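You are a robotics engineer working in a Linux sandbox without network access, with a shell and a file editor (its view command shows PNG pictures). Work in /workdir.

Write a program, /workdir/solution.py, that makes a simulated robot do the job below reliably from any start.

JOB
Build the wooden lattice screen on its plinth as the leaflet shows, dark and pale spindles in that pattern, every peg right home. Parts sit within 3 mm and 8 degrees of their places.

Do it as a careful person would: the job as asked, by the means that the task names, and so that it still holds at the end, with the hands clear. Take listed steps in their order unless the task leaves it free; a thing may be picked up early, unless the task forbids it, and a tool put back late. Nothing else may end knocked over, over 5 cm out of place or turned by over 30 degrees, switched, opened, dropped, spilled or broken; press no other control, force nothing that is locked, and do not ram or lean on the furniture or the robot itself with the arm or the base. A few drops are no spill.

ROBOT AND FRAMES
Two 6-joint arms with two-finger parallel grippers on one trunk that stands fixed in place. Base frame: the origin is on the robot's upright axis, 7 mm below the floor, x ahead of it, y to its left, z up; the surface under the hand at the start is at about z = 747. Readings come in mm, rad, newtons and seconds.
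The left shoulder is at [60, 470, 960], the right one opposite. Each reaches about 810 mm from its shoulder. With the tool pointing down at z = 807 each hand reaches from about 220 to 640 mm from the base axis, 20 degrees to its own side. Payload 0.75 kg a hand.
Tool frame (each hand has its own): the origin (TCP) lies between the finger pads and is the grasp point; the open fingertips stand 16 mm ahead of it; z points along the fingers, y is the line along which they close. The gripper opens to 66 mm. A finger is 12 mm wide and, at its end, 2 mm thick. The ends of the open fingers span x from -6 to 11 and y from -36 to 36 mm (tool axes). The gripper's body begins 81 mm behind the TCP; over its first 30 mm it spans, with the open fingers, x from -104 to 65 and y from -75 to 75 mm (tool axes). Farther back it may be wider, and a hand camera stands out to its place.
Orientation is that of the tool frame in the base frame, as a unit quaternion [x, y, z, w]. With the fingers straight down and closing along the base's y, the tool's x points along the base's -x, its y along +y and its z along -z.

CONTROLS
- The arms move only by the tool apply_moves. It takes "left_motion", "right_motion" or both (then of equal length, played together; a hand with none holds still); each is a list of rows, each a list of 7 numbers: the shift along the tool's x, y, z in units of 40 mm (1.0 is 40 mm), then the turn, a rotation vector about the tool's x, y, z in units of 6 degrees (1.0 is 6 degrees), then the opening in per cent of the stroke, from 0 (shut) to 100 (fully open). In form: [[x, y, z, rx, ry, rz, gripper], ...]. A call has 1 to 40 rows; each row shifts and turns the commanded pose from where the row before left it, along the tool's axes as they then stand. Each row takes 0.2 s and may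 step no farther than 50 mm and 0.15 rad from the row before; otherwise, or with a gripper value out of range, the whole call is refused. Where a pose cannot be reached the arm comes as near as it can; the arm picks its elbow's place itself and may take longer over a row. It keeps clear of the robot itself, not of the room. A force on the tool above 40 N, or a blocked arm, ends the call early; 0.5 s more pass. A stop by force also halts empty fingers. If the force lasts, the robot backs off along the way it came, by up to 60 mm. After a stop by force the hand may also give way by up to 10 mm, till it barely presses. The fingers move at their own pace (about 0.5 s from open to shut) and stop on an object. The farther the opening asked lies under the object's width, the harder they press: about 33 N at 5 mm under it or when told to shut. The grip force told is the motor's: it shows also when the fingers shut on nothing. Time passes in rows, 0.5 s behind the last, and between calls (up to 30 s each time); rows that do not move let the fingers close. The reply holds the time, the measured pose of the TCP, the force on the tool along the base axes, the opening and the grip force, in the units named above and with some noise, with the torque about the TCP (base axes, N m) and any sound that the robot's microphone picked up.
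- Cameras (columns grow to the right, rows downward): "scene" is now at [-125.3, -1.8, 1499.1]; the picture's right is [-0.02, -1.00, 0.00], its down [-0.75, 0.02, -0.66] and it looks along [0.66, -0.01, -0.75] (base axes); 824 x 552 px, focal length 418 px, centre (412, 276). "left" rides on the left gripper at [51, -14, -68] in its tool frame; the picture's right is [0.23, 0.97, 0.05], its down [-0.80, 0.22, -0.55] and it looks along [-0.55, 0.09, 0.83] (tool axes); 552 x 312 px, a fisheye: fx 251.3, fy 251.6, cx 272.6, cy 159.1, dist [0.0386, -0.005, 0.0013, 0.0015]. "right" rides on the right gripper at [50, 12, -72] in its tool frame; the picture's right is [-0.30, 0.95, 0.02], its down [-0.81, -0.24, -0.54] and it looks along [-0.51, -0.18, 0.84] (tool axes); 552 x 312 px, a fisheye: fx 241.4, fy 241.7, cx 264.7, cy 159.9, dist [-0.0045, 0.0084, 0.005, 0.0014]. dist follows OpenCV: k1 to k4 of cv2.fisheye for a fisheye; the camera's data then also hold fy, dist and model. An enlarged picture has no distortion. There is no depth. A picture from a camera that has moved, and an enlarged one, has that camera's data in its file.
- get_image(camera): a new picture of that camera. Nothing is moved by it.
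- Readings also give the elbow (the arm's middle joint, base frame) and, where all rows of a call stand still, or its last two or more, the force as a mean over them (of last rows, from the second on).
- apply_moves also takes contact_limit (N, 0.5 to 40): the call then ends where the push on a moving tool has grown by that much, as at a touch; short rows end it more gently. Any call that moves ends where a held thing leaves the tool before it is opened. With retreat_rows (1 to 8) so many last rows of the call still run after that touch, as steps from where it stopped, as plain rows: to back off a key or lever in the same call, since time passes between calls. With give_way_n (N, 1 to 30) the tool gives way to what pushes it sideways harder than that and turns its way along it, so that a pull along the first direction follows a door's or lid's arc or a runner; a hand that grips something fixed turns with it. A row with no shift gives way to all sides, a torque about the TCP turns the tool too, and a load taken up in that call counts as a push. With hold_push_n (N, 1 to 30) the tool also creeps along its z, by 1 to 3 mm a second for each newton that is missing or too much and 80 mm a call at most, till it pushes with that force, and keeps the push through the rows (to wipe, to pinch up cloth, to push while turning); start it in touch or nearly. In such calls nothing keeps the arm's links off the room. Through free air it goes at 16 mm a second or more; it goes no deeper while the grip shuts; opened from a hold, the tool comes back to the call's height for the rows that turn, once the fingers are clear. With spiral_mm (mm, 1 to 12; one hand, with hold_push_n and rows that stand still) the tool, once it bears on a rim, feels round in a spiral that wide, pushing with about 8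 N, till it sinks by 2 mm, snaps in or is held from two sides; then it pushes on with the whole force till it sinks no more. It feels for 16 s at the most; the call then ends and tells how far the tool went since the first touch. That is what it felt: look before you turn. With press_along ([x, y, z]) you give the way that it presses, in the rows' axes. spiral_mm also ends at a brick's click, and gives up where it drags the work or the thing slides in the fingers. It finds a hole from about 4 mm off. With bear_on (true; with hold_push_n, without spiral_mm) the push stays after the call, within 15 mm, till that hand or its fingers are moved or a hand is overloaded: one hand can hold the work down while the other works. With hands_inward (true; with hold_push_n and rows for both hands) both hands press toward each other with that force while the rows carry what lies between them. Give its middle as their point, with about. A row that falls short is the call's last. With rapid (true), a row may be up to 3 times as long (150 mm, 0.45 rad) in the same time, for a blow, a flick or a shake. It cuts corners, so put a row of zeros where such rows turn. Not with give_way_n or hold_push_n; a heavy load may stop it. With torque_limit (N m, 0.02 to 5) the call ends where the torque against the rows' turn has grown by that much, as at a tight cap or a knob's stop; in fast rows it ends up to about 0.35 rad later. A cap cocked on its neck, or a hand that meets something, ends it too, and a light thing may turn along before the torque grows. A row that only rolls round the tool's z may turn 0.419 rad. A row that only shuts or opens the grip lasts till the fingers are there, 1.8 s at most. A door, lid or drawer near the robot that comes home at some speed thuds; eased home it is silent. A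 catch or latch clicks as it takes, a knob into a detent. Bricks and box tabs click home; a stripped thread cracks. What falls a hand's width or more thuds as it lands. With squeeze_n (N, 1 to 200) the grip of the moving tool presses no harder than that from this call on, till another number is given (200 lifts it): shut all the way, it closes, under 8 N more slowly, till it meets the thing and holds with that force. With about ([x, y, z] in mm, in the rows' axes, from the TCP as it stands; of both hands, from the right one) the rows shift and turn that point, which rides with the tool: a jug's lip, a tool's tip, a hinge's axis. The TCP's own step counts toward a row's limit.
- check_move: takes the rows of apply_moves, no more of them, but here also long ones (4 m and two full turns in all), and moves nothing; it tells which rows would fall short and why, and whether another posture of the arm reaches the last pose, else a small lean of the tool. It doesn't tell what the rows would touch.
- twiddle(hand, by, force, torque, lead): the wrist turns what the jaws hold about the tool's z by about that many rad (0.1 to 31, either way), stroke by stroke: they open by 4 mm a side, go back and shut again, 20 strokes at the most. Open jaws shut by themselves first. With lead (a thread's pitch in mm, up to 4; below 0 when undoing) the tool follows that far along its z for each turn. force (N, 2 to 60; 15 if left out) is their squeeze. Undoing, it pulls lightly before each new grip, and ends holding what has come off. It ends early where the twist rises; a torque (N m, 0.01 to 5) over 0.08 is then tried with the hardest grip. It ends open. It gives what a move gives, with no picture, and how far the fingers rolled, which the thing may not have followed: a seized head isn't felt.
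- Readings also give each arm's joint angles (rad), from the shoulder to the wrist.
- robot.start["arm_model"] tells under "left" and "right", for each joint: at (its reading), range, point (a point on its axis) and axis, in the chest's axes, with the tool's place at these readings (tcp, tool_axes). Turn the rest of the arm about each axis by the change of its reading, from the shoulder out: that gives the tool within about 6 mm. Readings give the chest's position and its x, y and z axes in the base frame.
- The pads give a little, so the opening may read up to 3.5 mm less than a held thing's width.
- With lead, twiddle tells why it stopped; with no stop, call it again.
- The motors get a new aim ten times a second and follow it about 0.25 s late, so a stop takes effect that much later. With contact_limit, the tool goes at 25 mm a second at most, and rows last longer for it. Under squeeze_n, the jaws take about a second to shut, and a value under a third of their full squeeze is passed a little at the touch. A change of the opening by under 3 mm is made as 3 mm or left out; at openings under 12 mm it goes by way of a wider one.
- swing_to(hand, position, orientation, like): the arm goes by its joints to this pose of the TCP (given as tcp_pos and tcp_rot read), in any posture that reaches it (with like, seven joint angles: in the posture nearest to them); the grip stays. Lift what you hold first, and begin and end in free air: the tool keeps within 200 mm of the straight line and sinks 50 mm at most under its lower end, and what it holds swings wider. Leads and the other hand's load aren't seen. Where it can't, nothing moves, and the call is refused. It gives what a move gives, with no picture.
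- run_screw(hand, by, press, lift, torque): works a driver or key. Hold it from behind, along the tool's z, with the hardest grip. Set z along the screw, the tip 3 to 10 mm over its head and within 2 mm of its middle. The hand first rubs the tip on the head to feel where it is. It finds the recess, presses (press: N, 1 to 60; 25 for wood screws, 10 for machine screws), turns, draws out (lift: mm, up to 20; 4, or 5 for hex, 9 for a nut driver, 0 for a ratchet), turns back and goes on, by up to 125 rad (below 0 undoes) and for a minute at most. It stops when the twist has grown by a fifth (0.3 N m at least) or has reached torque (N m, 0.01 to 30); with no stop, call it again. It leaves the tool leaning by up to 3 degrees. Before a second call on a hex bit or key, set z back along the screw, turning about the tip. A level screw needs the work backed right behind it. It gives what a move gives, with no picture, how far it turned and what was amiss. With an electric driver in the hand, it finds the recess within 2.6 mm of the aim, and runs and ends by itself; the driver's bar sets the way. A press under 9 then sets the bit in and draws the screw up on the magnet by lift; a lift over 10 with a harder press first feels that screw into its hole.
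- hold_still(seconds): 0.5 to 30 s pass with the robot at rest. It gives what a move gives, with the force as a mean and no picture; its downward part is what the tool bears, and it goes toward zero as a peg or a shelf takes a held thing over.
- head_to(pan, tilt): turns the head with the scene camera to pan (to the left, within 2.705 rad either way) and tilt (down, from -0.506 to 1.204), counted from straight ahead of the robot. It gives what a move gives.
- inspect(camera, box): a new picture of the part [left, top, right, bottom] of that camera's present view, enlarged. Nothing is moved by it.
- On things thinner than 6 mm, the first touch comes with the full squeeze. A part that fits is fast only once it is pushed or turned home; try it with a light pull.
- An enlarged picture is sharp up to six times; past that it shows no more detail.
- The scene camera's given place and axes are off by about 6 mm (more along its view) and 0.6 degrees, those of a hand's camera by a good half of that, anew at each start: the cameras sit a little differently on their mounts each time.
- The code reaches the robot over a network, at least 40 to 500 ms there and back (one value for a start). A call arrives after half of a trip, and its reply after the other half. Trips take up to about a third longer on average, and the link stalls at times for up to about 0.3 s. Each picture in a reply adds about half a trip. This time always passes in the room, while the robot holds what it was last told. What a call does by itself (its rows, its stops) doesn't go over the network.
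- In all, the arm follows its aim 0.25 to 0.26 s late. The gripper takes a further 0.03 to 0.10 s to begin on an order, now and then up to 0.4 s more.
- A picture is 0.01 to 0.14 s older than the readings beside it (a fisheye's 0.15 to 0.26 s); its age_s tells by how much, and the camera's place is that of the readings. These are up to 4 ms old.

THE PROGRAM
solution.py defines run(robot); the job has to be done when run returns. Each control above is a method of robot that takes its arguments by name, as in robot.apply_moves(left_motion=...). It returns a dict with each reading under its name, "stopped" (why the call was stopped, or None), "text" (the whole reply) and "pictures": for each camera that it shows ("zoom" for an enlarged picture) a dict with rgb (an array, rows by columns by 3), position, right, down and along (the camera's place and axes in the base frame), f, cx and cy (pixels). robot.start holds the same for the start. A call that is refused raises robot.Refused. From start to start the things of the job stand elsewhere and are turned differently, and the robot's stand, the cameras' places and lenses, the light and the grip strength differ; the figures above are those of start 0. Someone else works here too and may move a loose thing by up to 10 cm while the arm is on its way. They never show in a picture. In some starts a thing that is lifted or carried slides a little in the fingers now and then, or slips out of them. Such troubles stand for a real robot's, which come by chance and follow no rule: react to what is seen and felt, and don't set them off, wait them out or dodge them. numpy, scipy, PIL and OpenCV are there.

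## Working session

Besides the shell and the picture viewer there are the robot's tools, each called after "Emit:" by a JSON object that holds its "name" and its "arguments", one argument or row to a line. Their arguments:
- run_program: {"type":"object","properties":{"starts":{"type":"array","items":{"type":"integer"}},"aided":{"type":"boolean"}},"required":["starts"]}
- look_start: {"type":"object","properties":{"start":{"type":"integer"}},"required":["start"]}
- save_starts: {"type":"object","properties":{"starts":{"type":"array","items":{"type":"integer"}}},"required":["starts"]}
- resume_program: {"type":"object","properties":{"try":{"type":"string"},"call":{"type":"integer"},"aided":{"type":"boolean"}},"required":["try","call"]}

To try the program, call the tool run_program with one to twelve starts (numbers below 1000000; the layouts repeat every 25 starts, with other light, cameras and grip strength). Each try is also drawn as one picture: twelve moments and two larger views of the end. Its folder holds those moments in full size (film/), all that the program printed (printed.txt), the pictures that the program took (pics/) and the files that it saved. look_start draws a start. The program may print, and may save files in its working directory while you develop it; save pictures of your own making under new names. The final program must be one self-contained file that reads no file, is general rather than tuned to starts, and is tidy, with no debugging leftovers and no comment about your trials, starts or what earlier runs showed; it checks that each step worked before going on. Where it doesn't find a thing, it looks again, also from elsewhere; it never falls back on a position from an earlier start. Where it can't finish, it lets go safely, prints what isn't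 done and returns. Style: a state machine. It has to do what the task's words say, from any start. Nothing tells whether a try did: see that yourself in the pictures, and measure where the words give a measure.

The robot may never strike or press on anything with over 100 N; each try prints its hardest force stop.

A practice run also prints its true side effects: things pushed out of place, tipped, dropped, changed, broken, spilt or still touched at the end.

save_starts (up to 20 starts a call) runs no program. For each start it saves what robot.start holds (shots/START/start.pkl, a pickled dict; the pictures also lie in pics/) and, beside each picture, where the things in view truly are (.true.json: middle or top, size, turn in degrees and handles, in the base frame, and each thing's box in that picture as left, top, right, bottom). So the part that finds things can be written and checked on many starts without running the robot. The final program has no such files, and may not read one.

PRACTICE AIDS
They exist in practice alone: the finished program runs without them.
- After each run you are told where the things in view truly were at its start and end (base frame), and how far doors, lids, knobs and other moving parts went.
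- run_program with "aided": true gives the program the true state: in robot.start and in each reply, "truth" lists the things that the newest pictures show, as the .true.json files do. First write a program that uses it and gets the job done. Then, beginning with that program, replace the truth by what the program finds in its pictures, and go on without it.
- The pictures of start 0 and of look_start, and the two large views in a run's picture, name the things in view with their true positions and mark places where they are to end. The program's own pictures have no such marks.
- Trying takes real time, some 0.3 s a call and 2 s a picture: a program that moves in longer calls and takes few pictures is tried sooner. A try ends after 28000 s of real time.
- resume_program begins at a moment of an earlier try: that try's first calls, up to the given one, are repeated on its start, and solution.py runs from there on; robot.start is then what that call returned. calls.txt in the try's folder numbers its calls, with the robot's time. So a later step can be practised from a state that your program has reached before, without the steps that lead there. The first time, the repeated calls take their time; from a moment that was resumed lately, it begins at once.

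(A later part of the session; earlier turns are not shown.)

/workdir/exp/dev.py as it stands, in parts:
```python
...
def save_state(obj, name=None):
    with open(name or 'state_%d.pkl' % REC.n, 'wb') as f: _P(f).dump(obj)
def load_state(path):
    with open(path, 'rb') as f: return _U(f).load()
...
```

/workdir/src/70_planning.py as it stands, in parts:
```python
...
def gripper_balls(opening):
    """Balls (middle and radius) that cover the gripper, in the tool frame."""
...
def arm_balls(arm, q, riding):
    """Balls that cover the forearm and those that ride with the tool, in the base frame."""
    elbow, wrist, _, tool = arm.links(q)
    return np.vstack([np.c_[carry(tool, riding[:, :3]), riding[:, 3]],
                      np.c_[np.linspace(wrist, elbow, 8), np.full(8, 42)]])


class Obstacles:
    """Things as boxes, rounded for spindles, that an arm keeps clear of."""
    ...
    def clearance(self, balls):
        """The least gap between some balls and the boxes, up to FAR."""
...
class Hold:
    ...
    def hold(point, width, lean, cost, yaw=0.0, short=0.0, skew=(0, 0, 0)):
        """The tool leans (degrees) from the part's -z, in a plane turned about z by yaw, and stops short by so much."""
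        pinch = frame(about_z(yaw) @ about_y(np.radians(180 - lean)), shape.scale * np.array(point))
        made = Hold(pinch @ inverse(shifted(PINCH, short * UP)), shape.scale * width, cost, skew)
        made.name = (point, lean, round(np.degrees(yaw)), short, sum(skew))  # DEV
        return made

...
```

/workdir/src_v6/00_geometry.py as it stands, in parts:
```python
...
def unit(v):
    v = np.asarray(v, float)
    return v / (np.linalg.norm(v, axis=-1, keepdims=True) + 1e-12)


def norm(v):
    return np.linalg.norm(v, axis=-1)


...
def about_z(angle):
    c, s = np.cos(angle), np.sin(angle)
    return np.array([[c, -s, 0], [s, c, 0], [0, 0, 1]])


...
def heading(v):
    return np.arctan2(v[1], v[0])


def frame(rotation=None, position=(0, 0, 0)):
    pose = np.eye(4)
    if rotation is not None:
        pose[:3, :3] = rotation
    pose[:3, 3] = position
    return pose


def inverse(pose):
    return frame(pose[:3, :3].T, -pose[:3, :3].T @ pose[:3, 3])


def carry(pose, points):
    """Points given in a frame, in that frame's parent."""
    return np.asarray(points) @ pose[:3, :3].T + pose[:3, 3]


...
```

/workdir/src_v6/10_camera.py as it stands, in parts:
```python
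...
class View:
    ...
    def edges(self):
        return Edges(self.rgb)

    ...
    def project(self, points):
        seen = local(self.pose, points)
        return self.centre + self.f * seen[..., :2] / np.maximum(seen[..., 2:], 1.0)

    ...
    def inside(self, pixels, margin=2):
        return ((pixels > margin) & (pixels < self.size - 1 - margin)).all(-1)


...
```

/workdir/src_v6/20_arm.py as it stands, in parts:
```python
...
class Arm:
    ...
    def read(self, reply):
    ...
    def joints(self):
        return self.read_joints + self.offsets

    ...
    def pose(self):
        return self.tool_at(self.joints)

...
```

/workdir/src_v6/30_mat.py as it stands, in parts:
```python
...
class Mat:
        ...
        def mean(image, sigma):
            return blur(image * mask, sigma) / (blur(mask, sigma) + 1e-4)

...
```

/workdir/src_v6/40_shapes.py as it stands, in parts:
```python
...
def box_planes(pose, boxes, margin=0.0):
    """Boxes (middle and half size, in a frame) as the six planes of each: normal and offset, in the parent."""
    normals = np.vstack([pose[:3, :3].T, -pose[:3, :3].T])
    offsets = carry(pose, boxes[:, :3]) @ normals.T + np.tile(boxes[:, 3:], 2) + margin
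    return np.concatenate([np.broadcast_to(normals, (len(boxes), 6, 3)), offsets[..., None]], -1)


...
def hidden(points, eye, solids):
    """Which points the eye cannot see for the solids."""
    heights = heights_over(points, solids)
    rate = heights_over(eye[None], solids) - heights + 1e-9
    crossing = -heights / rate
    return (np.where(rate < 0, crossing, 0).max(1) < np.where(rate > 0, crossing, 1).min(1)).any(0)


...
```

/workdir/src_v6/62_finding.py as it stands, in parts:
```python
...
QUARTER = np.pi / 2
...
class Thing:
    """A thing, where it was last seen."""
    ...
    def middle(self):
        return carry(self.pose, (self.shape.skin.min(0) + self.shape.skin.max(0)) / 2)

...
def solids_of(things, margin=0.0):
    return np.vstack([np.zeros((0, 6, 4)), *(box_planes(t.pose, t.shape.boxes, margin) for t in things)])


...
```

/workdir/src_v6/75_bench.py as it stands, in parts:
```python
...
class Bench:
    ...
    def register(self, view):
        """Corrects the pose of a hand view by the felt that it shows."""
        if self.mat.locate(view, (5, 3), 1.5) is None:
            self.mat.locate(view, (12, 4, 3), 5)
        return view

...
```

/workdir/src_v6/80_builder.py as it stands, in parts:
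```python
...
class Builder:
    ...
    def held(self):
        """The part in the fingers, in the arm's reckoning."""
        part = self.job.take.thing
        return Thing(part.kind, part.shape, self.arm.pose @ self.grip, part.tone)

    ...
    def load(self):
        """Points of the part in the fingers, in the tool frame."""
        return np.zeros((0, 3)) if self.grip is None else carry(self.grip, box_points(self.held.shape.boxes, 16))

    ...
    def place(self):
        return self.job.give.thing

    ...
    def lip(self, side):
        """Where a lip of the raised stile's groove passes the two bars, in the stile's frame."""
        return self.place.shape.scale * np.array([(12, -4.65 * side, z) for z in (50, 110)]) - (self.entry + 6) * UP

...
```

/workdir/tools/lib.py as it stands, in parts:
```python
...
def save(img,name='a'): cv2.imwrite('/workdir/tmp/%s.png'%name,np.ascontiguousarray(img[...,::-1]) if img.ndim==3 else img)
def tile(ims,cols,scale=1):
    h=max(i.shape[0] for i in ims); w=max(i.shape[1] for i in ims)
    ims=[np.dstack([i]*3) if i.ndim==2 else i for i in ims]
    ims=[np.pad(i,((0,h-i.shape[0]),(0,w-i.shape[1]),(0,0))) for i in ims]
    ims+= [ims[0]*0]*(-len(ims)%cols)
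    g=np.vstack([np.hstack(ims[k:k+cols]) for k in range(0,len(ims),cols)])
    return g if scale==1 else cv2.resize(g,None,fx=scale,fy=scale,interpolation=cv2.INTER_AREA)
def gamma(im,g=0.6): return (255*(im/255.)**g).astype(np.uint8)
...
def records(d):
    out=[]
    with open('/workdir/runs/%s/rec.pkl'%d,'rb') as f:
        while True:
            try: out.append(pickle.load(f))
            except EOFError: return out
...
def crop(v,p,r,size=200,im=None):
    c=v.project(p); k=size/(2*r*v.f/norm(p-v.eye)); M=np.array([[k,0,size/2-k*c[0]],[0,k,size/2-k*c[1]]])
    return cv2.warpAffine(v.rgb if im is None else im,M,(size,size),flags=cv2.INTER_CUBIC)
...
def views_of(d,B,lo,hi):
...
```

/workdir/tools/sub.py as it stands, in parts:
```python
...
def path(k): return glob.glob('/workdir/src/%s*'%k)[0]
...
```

View /workdir/tmp/a.png

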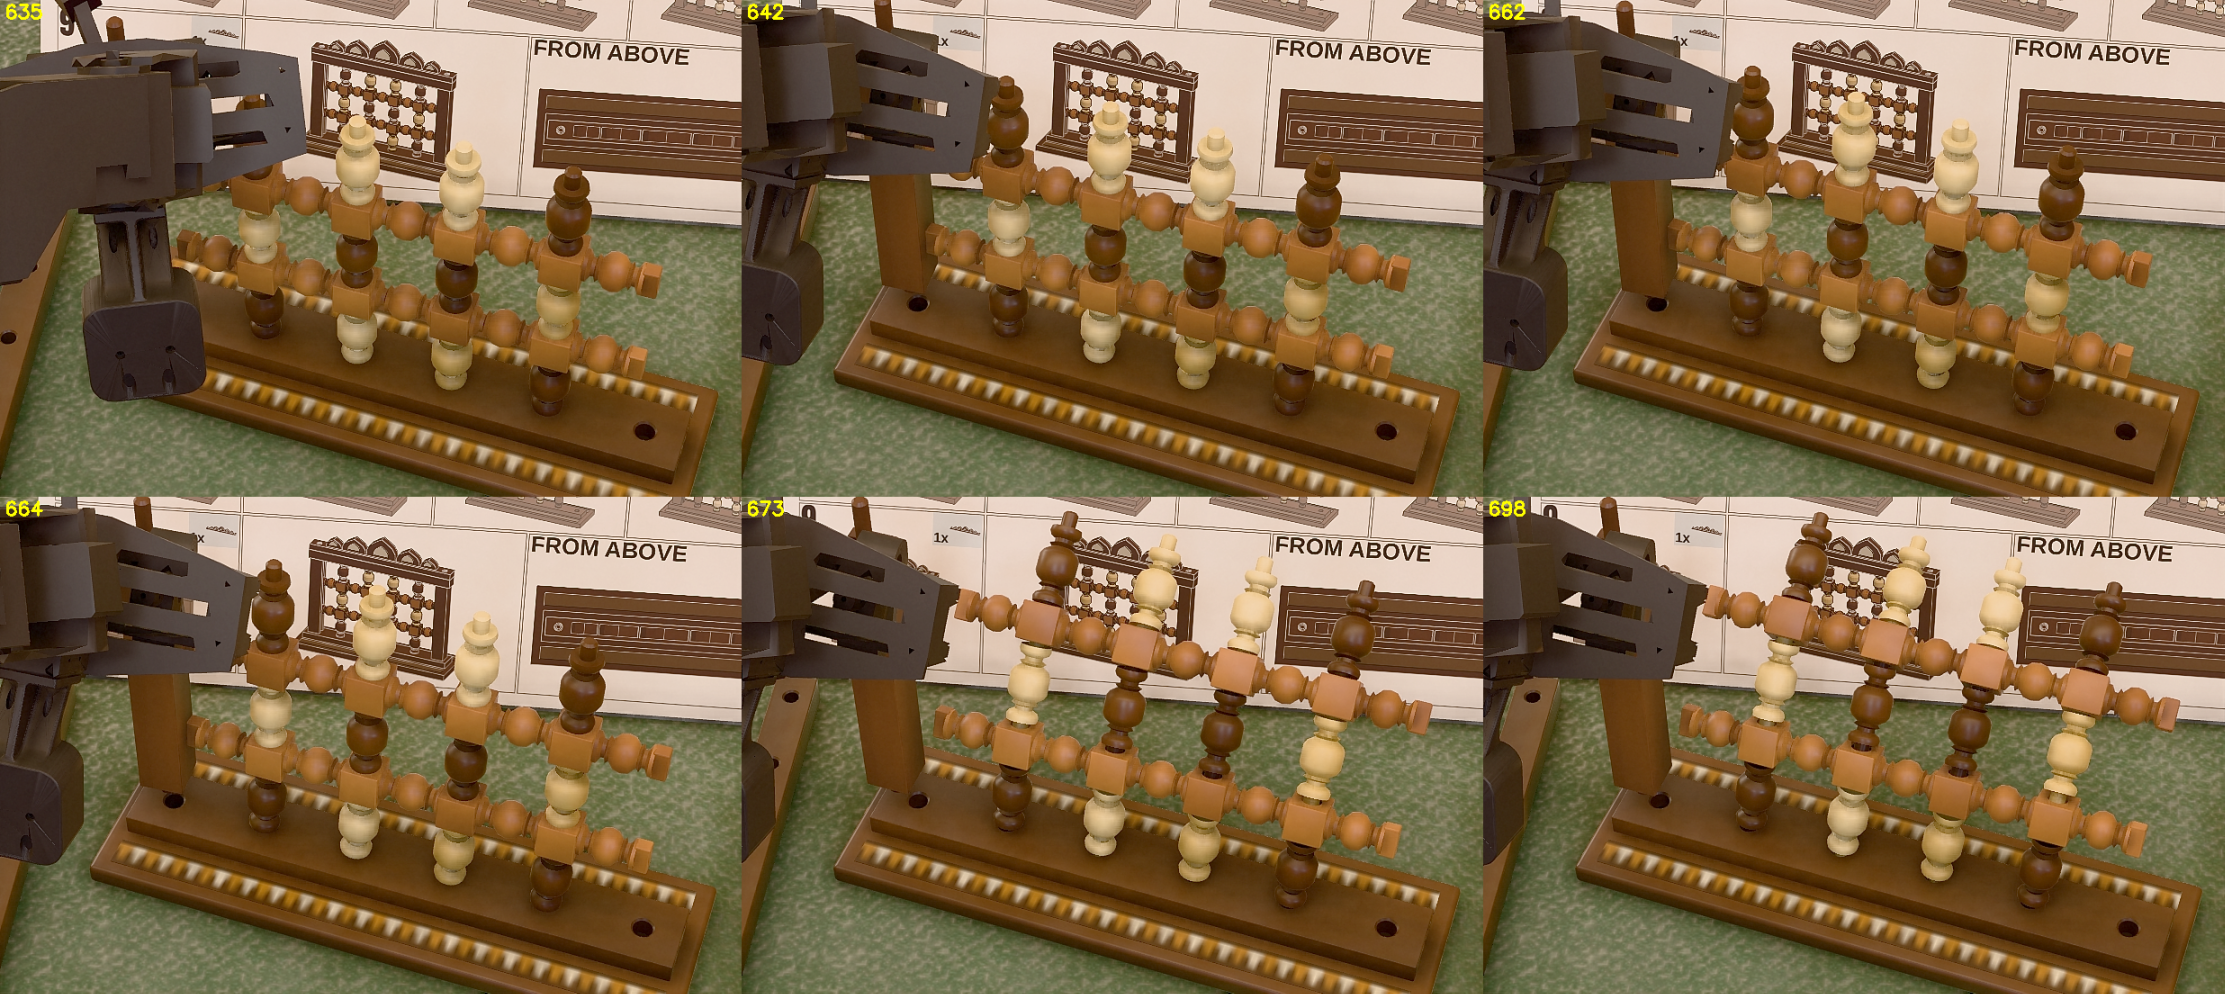

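```bash
cd /workdir && cat > tmp/t1.py <<'E'
exec(open('/workdir/tools/lib.py').read())
d='033_start57'
b,n=load_state('runs/%s/st/643.pkl'%d); B=b.bench; arm=b.arm; print(n,b.side,b.job.take.hold.name, b.place.pose.round(2))
for n,name,kw,r in records(d):
    if 630<=n<=666 and name=='apply_moves':
        arm.read(r); balls=arm_balls(arm,arm.joints,gripper_balls(23))
        c=sorted((round(float(Obstacles([t]).clearance(balls)),1),i) for i,t in enumerate(B.built))[:2]
        P=inverse(b.place.pose)@b.error@b.held.pose
        print(n,len(kw['left_motion']),c,'lips',carry(P,b.lip(b.side))[:,:2].ravel().round(1),carry(P,b.lip(-b.side))[:,:2].ravel().round(1),'yaw %.2f'%heading(P[:3,0]),arm.joints.round(2))
ims=[]
for v in views_of(d,B,635,664):
    if v.n in (635,642,656,662,664): ims.append(gamma(crop(v,carry(b.place.pose,[10,0,60]),35,300)))
save(tile(ims,5))
E
python3 tmp/t1.py
```

```text
align 1 ((0, 0, 142), -50, 270, 0.0, 0) [[ -0.34   0.94   0.   529.26]
 [ -0.94  -0.34   0.    98.39]
 [  0.     0.     1.   763.28]
 [  0.     0.     0.     1.  ]]
631 19 [(27.1, 11), (32.0, 0)] lips [ 3.2 -9.   3.7 -9.3] [-1.2 -1.1 -0.6 -1.4] yaw 0.50 [ 0.91  0.57  1.44 -1.04  0.9  -1.51]
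636 5 [(22.1, 11), (32.0, 0)] lips [ 7.9 -6.1  8.4 -6.4] [3.6 1.9 4.1 1.5] yaw 0.50 [ 0.92  0.59  1.41 -1.03  0.92 -1.51]
637 1 [(22.8, 11), (32.0, 0)] lips [ 7.6 -8.3  8.3 -8.2] [ 3.3 -0.3  3.9 -0.3] yaw 0.50 [ 0.92  0.59  1.42 -1.02  0.92 -1.52]
638 1 [(22.8, 11), (32.0, 0)] lips [ 8.3 -8.7  8.7 -8.6] [ 4.  -0.8  4.4 -0.6] yaw 0.50 [ 0.92  0.59  1.42 -1.02  0.92 -1.52]
639 1 [(22.5, 11), (32.0, 0)] lips [ 8.3 -6.6  8.6 -7. ] [3.9 1.3 4.2 0.9] yaw 0.51 [ 0.92  0.59  1.41 -1.03  0.92 -1.51]
640 5 [(19.4, 11), (32.0, 0)] lips [ 7.9 -2.8  8.5 -2.1] [4.  5.3 4.5 6. ] yaw 0.45 [ 0.9   0.59  1.41 -1.01  0.87 -1.58]
641 10 [(25.7, 11), (32.0, 0)] lips [ 8.8 -0.7  9.3 -0.1] [8.  8.3 8.5 8.9] yaw 0.08 [ 0.8   0.48  1.6  -1.01  0.48 -1.83]
643 19 [(26.7, 11), (32.0, 0)] lips [ 3.3 -7.2  3.4 -7.8] [-1.1  0.7 -0.9  0.1] yaw 0.50 [ 0.91  0.58  1.44 -1.04  0.9  -1.5 ]
647 18 [(32.0, 0), (32.0, 1)] lips [ 1.5 -3.6  1.4 -3.8] [1.5 5.4 1.4 5.2] yaw -0.00 [ 0.76  0.44  1.67 -1.04  0.35 -1.87]
652 19 [(24.6, 11), (32.0, 0)] lips [ 5.9 -7.3  6.  -7.6] [1.6 0.6 1.6 0.3] yaw 0.50 [ 0.91  0.58  1.43 -1.03  0.9  -1.51]
657 5 [(21.0, 11), (32.0, 0)] lips [ 9.2 -6.5  9.6 -6.7] [4.8 1.5 5.2 1.2] yaw 0.50 [ 0.92  0.59  1.41 -1.02  0.92 -1.51]
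658 5 [(18.3, 11), (32.0, 0)] lips [ 9.1 -0.2  9.7  0.3] [5.1 7.9 5.7 8.4] yaw 0.46 [ 0.9   0.6   1.39 -1.    0.89 -1.58]
659 1 [(17.6, 11), (32.0, 0)] lips [ 9.4 -2.3  9.9 -1.2] [5.4 5.8 5.8 6.8] yaw 0.46 [ 0.9   0.6   1.39 -0.99  0.89 -1.59]
660 1 [(17.5, 11), (32.0, 0)] lips [ 9.6 -1.8  9.9 -0.9] [5.5 6.3 5.9 7.2] yaw 0.46 [ 0.9   0.6   1.39 -0.99  0.89 -1.58]
661 11 [(24.0, 11), (30.4, 10)] lips [ 9.  -0.7  9.7  0. ] [8.2 8.3 8.9 9. ] yaw 0.09 [ 0.81  0.49  1.59 -1.02  0.48 -1.82]
663 1 [(24.1, 11), (32.0, 0)] lips [10.3 -1.4 10.8 -0.6] [ 9.5  7.6 10.   8.4] yaw 0.09 [ 0.81  0.48  1.59 -1.01  0.48 -1.83]
665 18 [(23.8, 11), (32.0, 0)] lips [ 4.9 -4.6  5.  -5.1] [0.5 3.3 0.6 2.8] yaw 0.51 [ 0.91  0.59  1.42 -1.03  0.91 -1.51]
```

View /workdir/tmp/a.png

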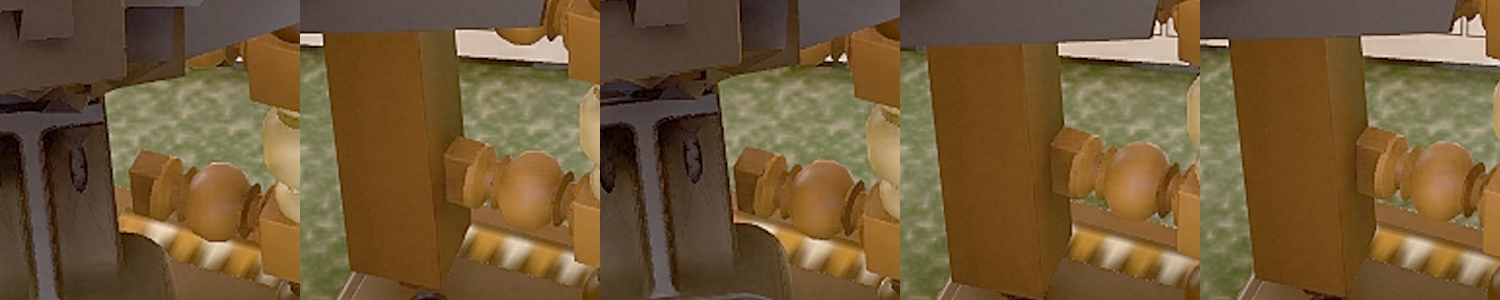

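```bash
cd /workdir && cat > tmp/t1.py <<'E'
exec(open('/workdir/tools/lib.py').read())
d='033_start57'
fs=sorted(int(os.path.basename(f)[:-4]) for f in glob.glob('runs/%s/st/*.pkl'%d))
for k in (fs[0],max(f for f in fs if f<610),617):
    b,n=load_state('runs/%s/st/%d.pkl'%(d,k)); B=b.bench
    print(k,n,[(t.middle.round(),np.degrees(heading(t.pose[:3,0])).round()) for t in B.loose+([b.job.take.thing] if b.job else []) if t.kind=='stile'])
E
python3 tmp/t1.py; head -60 runs/033_start57/out.txt | grep -i stile; grep -n "def find_standing_stiles" -A42 src/62_finding.py; python3 tools/fits.py 033_start57 612 625
```

```text
95 choose [(array([ 564., -304.,  843.]), np.float64(155.0)), (array([634., 295., 843.]), np.float64(-154.0))]
607 choose [(array([ 564., -304.,  843.]), np.float64(155.0)), (array([634., 295., 843.]), np.float64(-154.0))]
617 carry [(array([ 564., -304.,  843.]), np.float64(155.0)), (array([634., 295., 843.]), np.float64(-154.0))]
[48 60s] stile 0.9094454 0.7605649849063455
[48 60s] stile 0.8773565 0.632847780496652
[48 60s] stile 0.65153396 0.3164875586969629
[48 60s] stile 0.61943096 0.3188807907480747
[48 60s] stile 0.6163124 0.33561622511507083
[48 60s] stile 0.6150523 0.3525883583250114
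[48 60s] stile 0.57100594 0.35013596328287766
[48 60s] stile 0.5693525 0.29925584300802505
[95 124s] stile 0.9092541 0.8150728129648428
[95 124s] stile 0.8725184 0.6274639333705011
218:def find_standing_stiles(shape, mat, views, known):
219-    """Yields the stiles that stand upright: where all views show dark wood at all heights."""
220-    known = list(known)
221-    dark = [(view.edges.tones[..., 0] < np.log(125)) & (view.edges.tones[..., 1] > 0.33) for view in views]
222-    votes, chart = poll(mat, views, dark, shape.scale * np.linspace(25, 170, 8))
223-    votes = blur(votes.mean(0), 2)
224-    for cell in peaks(votes, 8, 8):
225-        foot = chart.points(cell * 1.0, 17.5 * shape.scale)
226-        if votes[tuple(cell)] < 0.45 or overlaps(Thing("stile", shape, frame(None, foot)), known):
227-            continue
228-        fit = best_fit(Fit(shape, frame(about_z(yaw), foot), (4, 4, 3, 0.7, 0.7, 12), views, solids_of(known))
229-                       for yaw in np.radians([0, 120, 240]))
230-        fit = Fit(shape, groove_pose(fit.pose, shape.scale, views), (1, 1, 1, 0.3, 0.3, 3), views, solids_of(known))
231-        log("stile", votes[tuple(cell)], fit.quality)
232-        if fit.quality > SURE["stile"]:
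233-            known.append(Thing("stile", shape, fit.pose))
234-            yield known[-1]
235-
236-
237-def roundness(view, radius, z):
238-    """For every other pixel, how well the edges round it outline a ball at about a height."""
239-    pixels = np.stack(np.meshgrid(*(np.arange(0, n, 2) for n in view.size)), -1)
240-    rays = view.rays(pixels)
241-    middles = view.eye + rays * (z - view.eye[2]) / np.minimum(rays[..., 2:], -0.2)
242-    right = unit(np.cross(view.pose[:3, 1], rays))
243-    spans = [np.float32(view.project(middles + radius * way) - pixels) for way in (right, np.cross(rays, right))]
244-    total = np.zeros(pixels.shape[:2], np.float32)
245-    for angle in np.arange(16, dtype=np.float32) * np.pi / 8:
246-        c, s = np.cos(angle), np.sin(angle)
247-        rim = np.float32(pixels) + c * spans[0] + s * spans[1]
248-        total += view.edges.near(rim[..., 0], rim[..., 1], np.array([c, s]), 6)
249-    return cv2.resize(total / (16 * 255), tuple(map(int, view.size)))
250-
251-
252-def belly_guesses(shape, mat, views, known, count):
253-    """The points over the mat at which most views show a ball the size of a spindle's belly."""
254-    heights = np.arange(10, 52, 4.0)
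255-    votes, chart = poll(mat, views, [roundness(view, 10.8 * shape.scale, mat.z + 27) for view in views], heights)
256-    points = np.array([chart.points(cell * 1.0, heights[votes[:, cell[0], cell[1]].argmax()])
257-                       for cell in peaks(votes.max(0), 8 * count, 2)])
258-    return points[gaps(points, solids_of(known)).min(0) > 6][:count]
259-
260-
```

View /workdir/tmp/a.png

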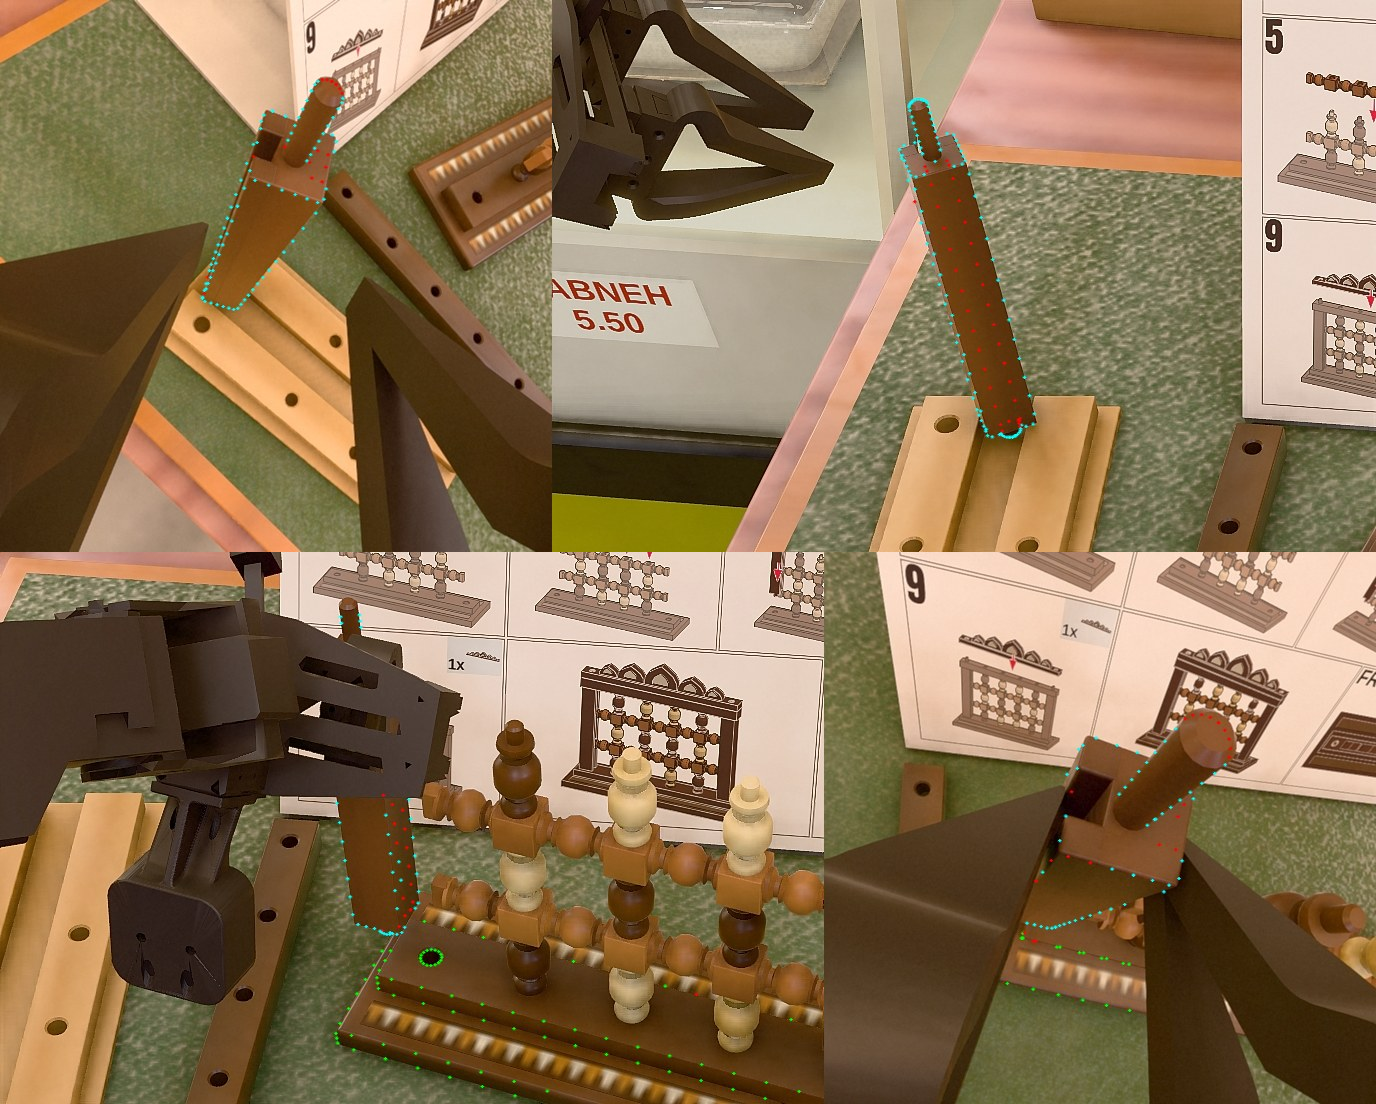

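```bash
cd /workdir; sed -n 1,216p src/62_finding.py
```

```text
# ---------------------------------------------------------------- finding the parts

QUARTER = np.pi / 2
FACES = {"plinth": [[(0, 0)]], "rack": [[(0, 0), (0, 2)]], "bar": [[(0, 0), (1, 0)]], "rail": [[(0, 0), (1, 0)]],
         "crest": [[(0, 0)], [(1, 0)], [(1, 2)]], "stile": [list(itertools.product(range(4), (0, 2)))]}
SURE = {"plinth": 0.62, "rack": 0.54, "bar": 0.66, "rail": 0.7, "crest": 0.54, "stile": 0.56, "spindle": 0.55}
CORNERS = np.array(list(itertools.product((-1, 1), repeat=3)))


class Thing:
    """A thing, where it was last seen."""

    pegged = False

    def __init__(self, kind, shape, pose, tone=None):
        self.kind, self.shape, self.pose, self.tone = kind, shape, pose, tone

    def __str__(self):
        return f"{self.tone} {self.kind}" if self.tone else self.kind

    @property
    def skin(self):
        return carry(self.pose, self.shape.skin)

    @property
    def size(self):
        return norm(np.ptp(self.shape.skin, axis=0))

    @property
    def middle(self):
        return carry(self.pose, (self.shape.skin.min(0) + self.shape.skin.max(0)) / 2)

    @property
    def lead_ins(self):
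        """The poses by way of which it may be brought here or taken away."""
        return [shifted(self.pose, 42 * UP)]


class Place(Thing):
    """A part as it is to sit on a base: the plinth, a rack or the mat."""

    def __init__(self, kind, shape, tone, base, seat):
        self.kind, self.shape, self.tone, self.base, self.seat = kind, shape, tone, base, seat
        self.pegged = not isinstance(base, Mat)
        self.tongued = kind == "stile" and self.pegged and base.kind == "plinth"
        self.risk = 3.5 if kind in ("spindle", "stile") and seat[2, 2] < 0.5 else 2.0
        self.filled = False

    @property
    def pose(self):
        return self.base.pose @ self.seat

    @property
    def lead_ins(self):
        if self.tongued:
            return [self.pose @ frame(about_z(0.5 * side), (-11, -10 * side, 18)) for side in (-1, 1)]
        return super().lead_ins


def slab(pose, middle, half):
    shape = Shape(1.0)
    shape.add_box(middle, half)
    return Thing("fixture", shape, pose)


def solids_of(things, margin=0.0):
    return np.vstack([np.zeros((0, 6, 4)), *(box_planes(t.pose, t.shape.boxes, margin) for t in things)])


def peaks(score, count, radius):
    """The cells of the highest peaks of a map."""
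    tops = np.argwhere(score == cv2.dilate(score, np.ones((2 * radius + 1,) * 2)))
    return tops[np.argsort(-score[tuple(tops.T)])[:count]]


def resting(shape, axes):
    """The pose of a shape that is turned so and rests on the level z = 0, its middle over the origin."""
    points = shape.skin @ axes.T
    return frame(axes, -np.r_[(points.min(0) + points.max(0))[:2] / 2, points[:, 2].min()])


class Plan:
    """The scene camera's views drawn on the level of the mat: their edges, and where wood hides the felt."""

    UNTOLD = 0.5

    def __init__(self, mat, views):
        self.chart = Chart(mat.pose, -mat.HALF - 100, mat.HALF + [-20, 100], 3.0)
        self.views, self.eye = views, local(mat.pose, views[0].eye)
        drawn = [Chart(mat.pose, self.chart.low, mat.HALF + [-17, 103], 1.5).draw(view, blur(view.rgb, 1)) for view in views]
        count, (rows, columns) = sum(seen for _, seen in drawn), self.chart.shape
        rgb = sum(np.float32(rgb) * seen[..., None] for rgb, seen in drawn) / np.maximum(count, 1)[..., None]
        seen = cv2.erode(np.uint8(count > 0), np.ones((9, 9)))[::2, ::2]
        self.edges = np.float32([blur(cv2.dilate(clear * seen, np.ones((3, 3))), 0.7) for clear in Edges(rgb).clear])[:, :rows, :columns] / 255
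        logs, seen = log_colour(cv2.pyrDown(rgb))[:rows, :columns], seen[:rows, :columns]
        felt = felt_colour(logs[seen > 0])
        cells = np.argwhere(cv2.erode(np.uint8(like_felt(logs, felt)), np.ones((3, 3))))
        on_mat = cv2.fillConvexPoly(np.zeros(self.chart.shape), cv2.convexHull(np.int32(cells[:, ::-1])), 1)
        self.wood = np.float32(np.where(seen * on_mat > 0, np.clip((logs - felt) @ [5, -5, 0] - 0.6, 0, 1), self.UNTOLD))

    def cells(self, points, eye):
        """How many cells from the origin an eye sees points on the level."""
        return (eye[:2] + (points[..., :2] - eye[:2]) * eye[2] / (eye[2] - points[..., 2:])) / self.chart.cell

    def silhouette(self, size, origin, eye, shape, pose):
        image = np.zeros(size, np.float32)
        corners = self.cells(carry(pose, shape.boxes[:, None, :3] + shape.boxes[:, None, 3:] * CORNERS), eye)
        for box in np.int32(16 * (origin + corners))[..., ::-1]:
            cv2.fillConvexPoly(image, cv2.convexHull(box), 1, shift=4)
        return image

    def guesses(self, shape, rest, known, count):
        """The poses in which a resting shape would best explain what the known things do not."""
        best, yaws = np.full(self.chart.shape, -1, np.float32), np.zeros(self.chart.shape)
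        explained = np.zeros(self.chart.shape, np.float32)
        for thing in known:
            explained += self.silhouette(self.chart.shape, -self.chart.low / self.chart.cell, self.eye, thing.shape,
                                         inverse(self.chart.pose) @ thing.pose)
        wood = np.pad(np.where(explained > 0, 0.3, self.wood), 63, constant_values=self.UNTOLD)
        edges = np.pad(self.edges * (explained == 0), ((0, 0), (63, 63), (63, 63)))
        for band in np.array_split(np.arange(self.chart.shape[1]), 4):
            eye = self.eye - [-100, self.chart.low[1] + band.mean() * self.chart.cell, 0]
            for yaw in np.radians(np.arange(0, 180, 3)):
                pose = frame(about_z(yaw)) @ rest
                inner = self.silhouette((127, 127), 63, eye, shape, pose)
                rim = cv2.dilate(inner, np.ones((5, 5))) - inner
                score = 0.4 * cv2.matchTemplate(wood[:, band[0]:band[-1] + 127], inner / inner.sum() - 0.6 * rim / rim.sum(), cv2.TM_CCORR)
                points, tangents = shape.outline(local(pose, eye))
                cells = self.cells(carry(pose, points), eye)
                ways = self.cells(carry(pose, points + tangents), eye) - cells
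                bins = np.round(-heading(ways.T) * BINS / np.pi).astype(int) % BINS
                weights = np.float32((np.bincount(bins)[bins] + 10) ** -0.5)
                for k, (i, j), weight in zip(bins, np.round(cells + [63, 63 + band[0]]).astype(int), weights / weights.sum()):
                    score += weight * edges[k, i:i + len(score), j:j + len(band)]
                yaws[:, band] = np.where(score > best[:, band], yaw, yaws[:, band])
                best[:, band] = np.maximum(score, best[:, band])
        self.best = best  # DEV
        return [frame(self.chart.pose[:3, :3] @ about_z(yaws[tuple(cell)]), self.chart.points(cell))
                for cell in peaks(best, count, 5)]


def overlaps(thing, others):
    return len(others) > 0 and (gaps(thing.skin, solids_of(others)).min(0) < 1).mean() > 0.25


def best_fit(fits):
    return max(fits, key=lambda fit: fit.quality)


def best_first(finds, known):
    """Yields things in the order of their quality, but for those that lie where another one does."""
    known = list(known)
    for quality, thing in sorted(finds, key=lambda find: -find[0]):
        thing.quality = quality  # DEV
        if not overlaps(thing, known):
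            known.append(thing)
            yield thing


def find_lying(kind, shape, plan, views, known):
    """Yields the long things of a kind that lie on the mat or beside it, on whichever face."""
    level, solids, finds = about_y(QUARTER * (kind == "stile")), solids_of(known), []
    spread = (7, 3, 1, 0, 0, 1.5, 0.03 * (kind == "plinth"))
    for faces in FACES[kind]:
        rests = [resting(shape, about_z(QUARTER * yaw) @ about_x(QUARTER * roll) @ level) for roll, yaw in faces]
        for guess in plan.guesses(shape, rests[0], known, 14):
            if overlaps(Thing(kind, shape, guess @ rests[0]), known):
                continue
            fit = best_fit(Fit(shape, guess @ rest, spread, plan.views, solids, about=guess) for rest in rests)
            if kind in ("bar", "rail") and fit.quality > 0.5:
                starts = (fit.pose @ frame(position=(x * shape.scale, 0, 0)) for x in (-52, 0, 52))
                fit = best_fit(Fit(shape, start, (1, 1, 0.5, 0, 0, 0.5), plan.views, solids) for start in starts)
            QS.append((kind, fit.quality, fit.share, fit.pose[:3, 3]))  # DEV
            if fit.quality > SURE[kind] - 0.12 and fit.share > 0.45:
                again = Fit(shape, fit.pose, (2, 2, 3, 2, 0.7, 0.4, spread[6]), views, solids, about=guess)
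                QS.append((kind + "2", again.quality, again.share, again.pose[:3, 3] - fit.pose[:3, 3]))  # DEV
                if max(fit.quality, again.quality) > SURE[kind]:
                    finds.append((max(fit.quality, again.quality), Thing(kind, shape, again.pose)))
    yield from best_first(finds, known)


def groove_pose(pose, scale, views):
    """A stile's pose, turned by quarters so that its x comes out of the face with the stripe down its middle."""
    poses, stripes = [pose @ frame(about_z(QUARTER * k)) for k in range(4)], []
    across = (-8.5, -3, -1, 1, 3, 8.5)
    side = scale * np.array([[(12, y, z) for y in across] for z in np.linspace(60, 155, 12)])
    top = scale * np.array([[(x, y, 160) for y in across] for x in np.linspace(7, 10.5, 6)])
    for turned in poses:
        contrasts = [0.05]
        for view, (face, normal) in itertools.product(views, ((side, turned[:3, 0]), (top, turned[:3, 2]))):
            points, sight = carry(turned, face), unit(view.eye - carry(turned, face[-1, 2]))
            pixels = np.float32(view.project(points))
            seen = view.inside(pixels) & ~hidden(points.reshape(-1, 3), view.eye, view.solids).reshape(-1, 6)
            if sight @ normal > 0.2 and sight @ turned[:3, 0] > -0.4 and seen.all(1).sum() > 3:
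                shades = cv2.remap(view.edges.tones, pixels, None, cv2.INTER_LINEAR)[seen.all(1), :, 0]
                steps = np.minimum(np.abs(shades - shades[:, :1]), np.abs(shades - shades[:, -1:]))
                contrasts.append(np.median(steps.max(1)))
        stripes.append(np.mean(contrasts))
    return poses[np.argmax(stripes)]


def poll(mat, views, images, heights):
    """The mean of images, one for each view, at the points over the mat. Returns it by height, and its chart."""
    chart = Chart(mat.pose, -mat.HALF - 30, mat.HALF + [-60, 30], 3.0)
    votes, voters = np.zeros((2, len(heights), *chart.shape), np.float32)
    for view, image in zip(views, images):
        coarse = np.stack(np.meshgrid(*(np.arange(4, n, 8) for n in view.size)), -1)
        free = ~hidden(view.eye + 300 * view.rays(coarse.reshape(-1, 2)), view.eye, view.solids)
        free = cv2.resize(np.float32(free.reshape(coarse.shape[:2])), tuple(map(int, view.size)))
        image = cv2.merge([np.float32(image) * free, free])
        for k, height in enumerate(heights):
            drawn = chart.draw(view, image, height)[0]
            votes[k] += drawn[..., 0]
            voters[k] += drawn[..., 1]
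    return (votes + 0.15) / (voters + 0.6), chart
```

```bash
cd /workdir && ls runs/024_start7 runs/033_start57 shots/7 | head -40; cat tools/d1.py; cat src/10_camera.py | sed -n 1,77p; python3 -c "
import json,glob
f=glob.glob('shots/7/**/*scene*.true.json',recursive=True)[0]; d=json.load(open(f)); print([t for t in (d if isinstance(d,list) else d['things']) if 'stile' in t['name']])"
```

```text
runs/033_start57:
calls.txt
film
film.png
fits
out.txt
pics
printed.txt
rec.pkl
solution.py
st

shots/7:
pics
start.pkl
# unified dataset: ds/V{n}.pkl = (builder before survey, mosaic); ds/L{n}.pkl = builder after survey
exec(open('/workdir/tools/lib.py').read())
def log(*a): pass
for st in sys.argv[1:]:
    d=[os.path.basename(x) for x in glob.glob('runs/016_start'+st)+glob.glob('runs/024_start'+st)][0]
    if d.startswith('016'):
        head,arms,mat,mosaic,V,leaf=load_state('runs/%s/survey2.pkl'%d)
        for v in mosaic+V:
            if 'blinds' not in v.__dict__: v.blinds=carry_planes(inverse(v.pose),v.__dict__.get('solids',np.zeros((0,6,4))))
        B=Bench.__new__(Bench); B.mat=mat; B.arms=arms; B.head=head; B.plinth=None; B.shapes=make_shapes(.96); B.loose=[]; B.places=[]; pose=mat.pose
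        B.fixtures=[slab(pose, (0, 0, -55), (900, 1200, 50)), slab(frame(), (-20, 0, 740), (200, 600, 95)),slab(pose, (0, -700, 0), (400, 200, 60)), slab(pose, (0, 700, 0), (400, 200, 60))]
        b=Builder.__new__(Builder); b.bench=B; b.setbacks=0; b.shunned=[]; b.views=V[:4]+V[9:13]
        for v in leaf:
            c=card_corners(v)
            if c is not None and read_pattern(v,c): b.pattern=read_pattern(v,c); B.fixtures.append(card_in_room(v,c,mat.z)); break
    else: b,mosaic=load_state('runs/%s/survey.pkl'%d); B=b.bench
    save_state((b,mosaic),'ds/V%s.pkl'%st)
    t0=time.time(); QS.clear(); B.mosaic=lambda p:mosaic; b.survey(); del B.mosaic; save_state(b,'ds/L%s.pkl'%st)
    F=B.built+B.loose; T=truth_of(d)
    A=np.array([t.middle for t in F if t.kind in('plinth','stile')]); C=np.array([min((t['centre'] for t in T),key=lambda c:norm(a-c)) for a in A])
    M=cv2.estimateAffinePartial2D(np.float32(C[:,:2]),np.float32(A[:,:2]),method=cv2.LMEDS)[0]
    for t in T: t['p']=np.r_[M@np.r_[t['centre'][:2],1],t['centre'][2]+(A-C)[:,2].mean()]
    bad=[(t['name'],t['centre']) for t in T for f in [min(F,key=lambda f:norm(f.middle-t['p']))] if norm(f.middle-t['p'])>4 or (f.tone and f.tone[0]!=t['name'][0])]
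    false={kind:round(max([q for k,q,s,p in QS if k==kind and s>.45 and all(norm(p-f.pose[:3,3])>30 for f in F if f.kind==kind)],default=0),2) for kind in SURE}
    true={kind:round(min([getattr(f,'quality',1) for f in F if f.kind==kind],default=0),2) for kind in SURE}; true['plinth']=max(q for k,q,s,p in QS if k=='plinth')
    print(st,len(F),{k:B.missing(k) for k in KIT if B.missing(k)},bad,' '.join('%s %d/%d'%(k[:3],100*true[k],100*false[k]) for k in SURE if k!='stile'),'%.0fs'%(time.time()-t0),flush=True)
# ---------------------------------------------------------------- cameras

def camera_pose(picture):
    u, _, v = np.linalg.svd(np.array([picture["right"], picture["down"], picture["along"]]).T)
    return frame(u @ v, picture["position"])


class View:
    """A pinhole picture, and the pose of the camera that took it."""

    def __init__(self, picture, owner):
        self.rgb = np.ascontiguousarray(picture["rgb"])
        self.f = float(picture["f"])
        self.centre = np.array([picture["cx"], picture["cy"]]) - 0.5
        self.size = np.array(self.rgb.shape[1::-1])
        self.owner = owner
        self.read_pose = camera_pose(picture)
        self.pose = owner.true_camera(self.read_pose)
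        self.blinds = carry_planes(inverse(self.pose), owner.blinds)

    @property
    def eye(self):
        return self.pose[:3, 3]

    def edges(self):
        return Edges(self.rgb)

    @property
    def solids(self):
        """The parts of the robot that stand in the camera's way."""
        return carry_planes(self.pose, self.blinds)

    def project(self, points):
        seen = local(self.pose, points)
        return self.centre + self.f * seen[..., :2] / np.maximum(seen[..., 2:], 1.0)

    def rays(self, pixels):
        flat = (np.asarray(pixels, float) - self.centre) / self.f
        return unit(np.concatenate([flat, np.ones_like(flat[..., :1])], -1)) @ self.pose[:3, :3].T

    def on_level(self, pixels, z):
        rays = self.rays(pixels)
        return self.eye + rays * (z - self.eye[2]) / rays[..., 2:]

    def inside(self, pixels, margin=2):
        return ((pixels > margin) & (pixels < self.size - 1 - margin)).all(-1)


class Head:
    """The scene camera."""

    def __init__(self, robot, arms):
        self.robot, self.arms = robot, arms
        self.error = np.zeros(6)
        self.whole = None

    @property
    def blinds(self):
        return np.vstack([arm.solids for arm in self.arms])

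    def true_camera(self, read_pose):
        return nudged(read_pose, self.error)

    def overview(self, pan=0.0, tilt=0.82):
        self.robot.head_to(pan=pan, tilt=tilt)
        self.robot.hold_still(seconds=0.5)
        self.whole = View(self.robot.get_image(camera="scene")["pictures"]["scene"], self)
        return self.whole

    def look(self, point, radius):
        """An enlarged view of what lies within radius of a point."""
        middle = self.whole.project(point)
        half = max(radius * self.whole.f / local(self.whole.pose, point)[2], self.whole.size[1] / 12)
        middle = np.clip(middle, half, self.whole.size - half)
        box = [int(round(v)) for v in (*(middle - half), *(middle + half))]
        return View(self.robot.inspect(camera="scene", box=box)["pictures"]["zoom"], self)
[{'name': 'grooved stile', 'centre': [634.0, 293.0, 844.0], 'size': [23.0, 23.0, 195.0], 'yaw': 26.0, 'tilt': 0, 'foot_top_z': [746.0, 941.0], 'box': [239, 151, 271, 212]}, {'name': 'grooved stile', 'centre': [561.0, -307.0, 844.0], 'size': [23.0, 23.0, 195.0], 'yaw': 155.0, 'tilt': 0, 'foot_top_z': [746.0, 941.0], 'box': [498, 151, 522, 216]}]ls: cannot access 'runs/024_start7': No such file or directory
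```

```bash
cd /workdir && cat > tools/h1.py <<'E'
# dataset for groove detection -> ds/grooves.pkl
exec(open('/workdir/tools/lib.py').read())
import json,re
def log(*a): pass
def true_pose(t,st):
    T=json.load(open(glob.glob('shots/%d/**/*scene*.true.json'%(st%25),recursive=True)[0])); T=[x for x in (T if isinstance(T,list) else T['things']) if 'stile' in x['name']]
    x=min(T,key=lambda x:norm(t.middle-x['centre']))
    if norm((t.middle-x['centre'])[:2])>15: return None
    return max((t.pose@frame(about_z(QUARTER*k)) for k in range(4)),key=lambda p:np.cos(heading(p[:3,0])-np.radians(x['yaw'])))
D=[]
def add(name,t,st,views,B):
    p=true_pose(t,st)
    if p is not None: D.append((name,Thing('stile',t.shape,p),[v for v in views if v.inside(v.project(t.skin)).any()],solids_of([o for o in B.loose+B.built if o is not t]),np.allclose(p,t.pose)))
for st in range(24):
    b,mosaic=load_state('ds/V%d.pkl'%st); B=load_state('ds/L%d.pkl'%st).bench
    for t in B.loose:
        if t.kind=='stile': add('S%d'%st,t,st,mosaic+b.views,B)
for d in sorted(os.path.basename(p) for k in ('025','030','033') for p in glob.glob('runs/%s*'%k) if os.path.exists(p+'/st')):
    st=int(d.split('start')[1]); fs=sorted(int(os.path.basename(f)[:-4]) for f in glob.glob('runs/%s/st/*.pkl'%d))
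    B=load_state('runs/%s/st/%d.pkl'%(d,fs[0]))[0].bench; V=views_of(d,B,0,fs[0]); V=V[-8:]+[B.register(v) for v in V if v.owner is not B.head][:8]
    for t in B.loose:
        if t.kind=='stile': add('S%d'%st,t,st,V,B)
    L=open('runs/%s/out.txt'%d).read()
    for m in re.finditer(r'JOB \d+ stile.*?\[(\d+) \d+s\]   refit',L,re.S):
        n=int(m.group(1)); b=load_state('runs/%s/st/%d.pkl'%(d,min(f for f in fs if f>=n)))[0]; V=views_of(d,b.bench,n-1,n); b.bench.register(V[0]); add('A%d'%st,b.job.take.thing,st,V,b.bench)
save_state(D,'ds/grooves.pkl'); print(len(D),[d[0] for d in D if not d[4]])
E
time python3 tools/h1.py
```

```text
114 ['A29', 'S57', 'A57']
real	0m57.009s
user	0m51.009s
sys	0m4.991s
```

```bash
cd /workdir && grep "JOB.*stile" runs/033_start29/out.txt | cut -c1-160; cat > tmp/t2.py <<'E'
exec(open('/workdir/tools/lib.py').read())
D=load_state('ds/grooves.pkl')
def stripes(shape,turned,views,solids):
    across=(-8.5,-3,-1,1,3,8.5); s=shape.scale; out=[]
    side=s*np.array([[(12.2,y,z) for y in across] for z in np.linspace(30,155,16)])
    top=s*np.array([[(x,y,160.2) for y in across] for x in np.linspace(6.5,10.5,6)])
    for view,(k,(face,normal)) in itertools.product(views,enumerate(((side,turned[:3,0]),(top,turned[:3,2])))):
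        points=carry(turned,face); sight=view.eye-points.mean((0,1)); pixels=np.float32(view.project(points))
        seen=view.inside(pixels)&~hidden(points.reshape(-1,3),view.eye,np.vstack([view.solids,solids,box_planes(turned,shape.boxes[-1:],0.3)])).reshape(-1,6)
        rows=seen[:,[0,-1]].any(1)&(seen[:,1:-1].sum(1)>1)
        if unit(sight)@normal>0.15 and rows.sum()>2:
            c=cv2.remap(view.edges.tones,pixels,None,cv2.INTER_LINEAR)
            steps=np.where(seen[:,None,[0,-1]],norm(c[:,1:-1,None]-c[:,None,[0,-1]]),9).min(2)*seen[:,1:-1]
            out.append((k,np.median(steps.max(1)[rows]),rows.mean(),norm(pixels[:,0]-pixels[:,-1]).mean(),norm(pixels[0]-pixels[-1]).mean(),unit(sight)@normal))
    return out
import matplotlib; matplotlib.use('Agg')
E
python3 -c "import matplotlib" 2>&1; sed -i '$d' tmp/t2.py; cat >> tmp/t2.py <<'E'
if __name__=='__main__':
  R=[]
  for name,t,V,S,ok in D:
    if name=='A29' and not ok: continue
    for k in range(4): R+=[(k==0,*o) for o in stripes(t.shape,t.pose@frame(about_z(QUARTER*k)),V,S)]
  R=np.array(R,float)
  for f in (0,1):
    for lo,hi in ((0,8),(8,14),(14,25),(25,50),(50,999)):
        m=(R[:,1]==f)&(R[:,4]>=lo)&(R[:,4]<hi)
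        print('side top'.split()[f],lo,*[(int((m&(R[:,0]==k)).sum()),np.percentile(np.r_[R[m&(R[:,0]==k),2]],[0,5,25,50,75,95,100]) if (m&(R[:,0]==k)).any() else 0) for k in (1,0)])
E
python3 tmp/t2.py
```

```text
[605 907s] JOB 15 stile left cost 6.0 ((0, 0, 142), -36, 0, 0.0, 0) from [594.93 380.92 836.69] to [594.59 380.71 837.15] VIA [-0.06  0.58  1.41  0.7   1.05  1.
[637 950s] JOB 15 stile left cost 3.1 ((0, 0, 142), -65, 270, 0.0, 0) from [593.92 380.9  837.14] to [563.06 135.63 842.83]  [-0.06  0.46  1.99  2.03  0.68  0.6
Traceback (most recent call last):
  File "<string>", line 1, in <module>
    import matplotlib
ModuleNotFoundError: No module named 'matplotlib'
side 0 (4, array([0.63, 0.66, 0.79, 0.86, 0.92, 1.04, 1.08])) (16, array([0.05, 0.08, 0.13, 0.14, 0.19, 0.37, 0.38]))
side 8 (10, array([0.48, 0.53, 0.77, 0.99, 1.23, 1.33, 1.38])) (29, array([0.06, 0.07, 0.08, 0.12, 0.15, 0.26, 0.33]))
side 14 (85, array([0.08, 0.53, 0.92, 1.12, 1.34, 1.6 , 1.88])) (249, array([0.04, 0.06, 0.08, 0.09, 0.12, 0.17, 0.91]))
side 25 (107, array([0.34, 0.43, 0.63, 0.94, 1.24, 1.66, 1.82])) (354, array([0.03, 0.06, 0.07, 0.08, 0.1 , 0.14, 0.19]))
side 50 (0, 0) (1, array([0.11, 0.11, 0.11, 0.11, 0.11, 0.11, 0.11]))
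top 0 (0, 0) (0, 0)
top 8 (23, array([0.19, 0.43, 0.82, 0.93, 1.04, 1.28, 1.94])) (42, array([0.03, 0.06, 0.08, 0.11, 0.16, 0.24, 0.32]))
top 14 (113, array([0.03, 0.34, 0.91, 1.18, 1.54, 1.93, 2.17])) (317, array([0.02, 0.04, 0.07, 0.1 , 0.15, 0.46, 0.99]))
top 25 (212, array([0.09, 0.53, 0.75, 0.95, 1.18, 1.47, 1.84])) (625, array([0.03, 0.05, 0.09, 0.13, 0.18, 0.52, 1.05]))
top 50 (8, array([0.52, 0.54, 0.64, 0.76, 0.85, 1.1 , 1.17])) (48, array([0.04, 0.05, 0.08, 0.11, 0.17, 0.42, 0.8 ]))
```

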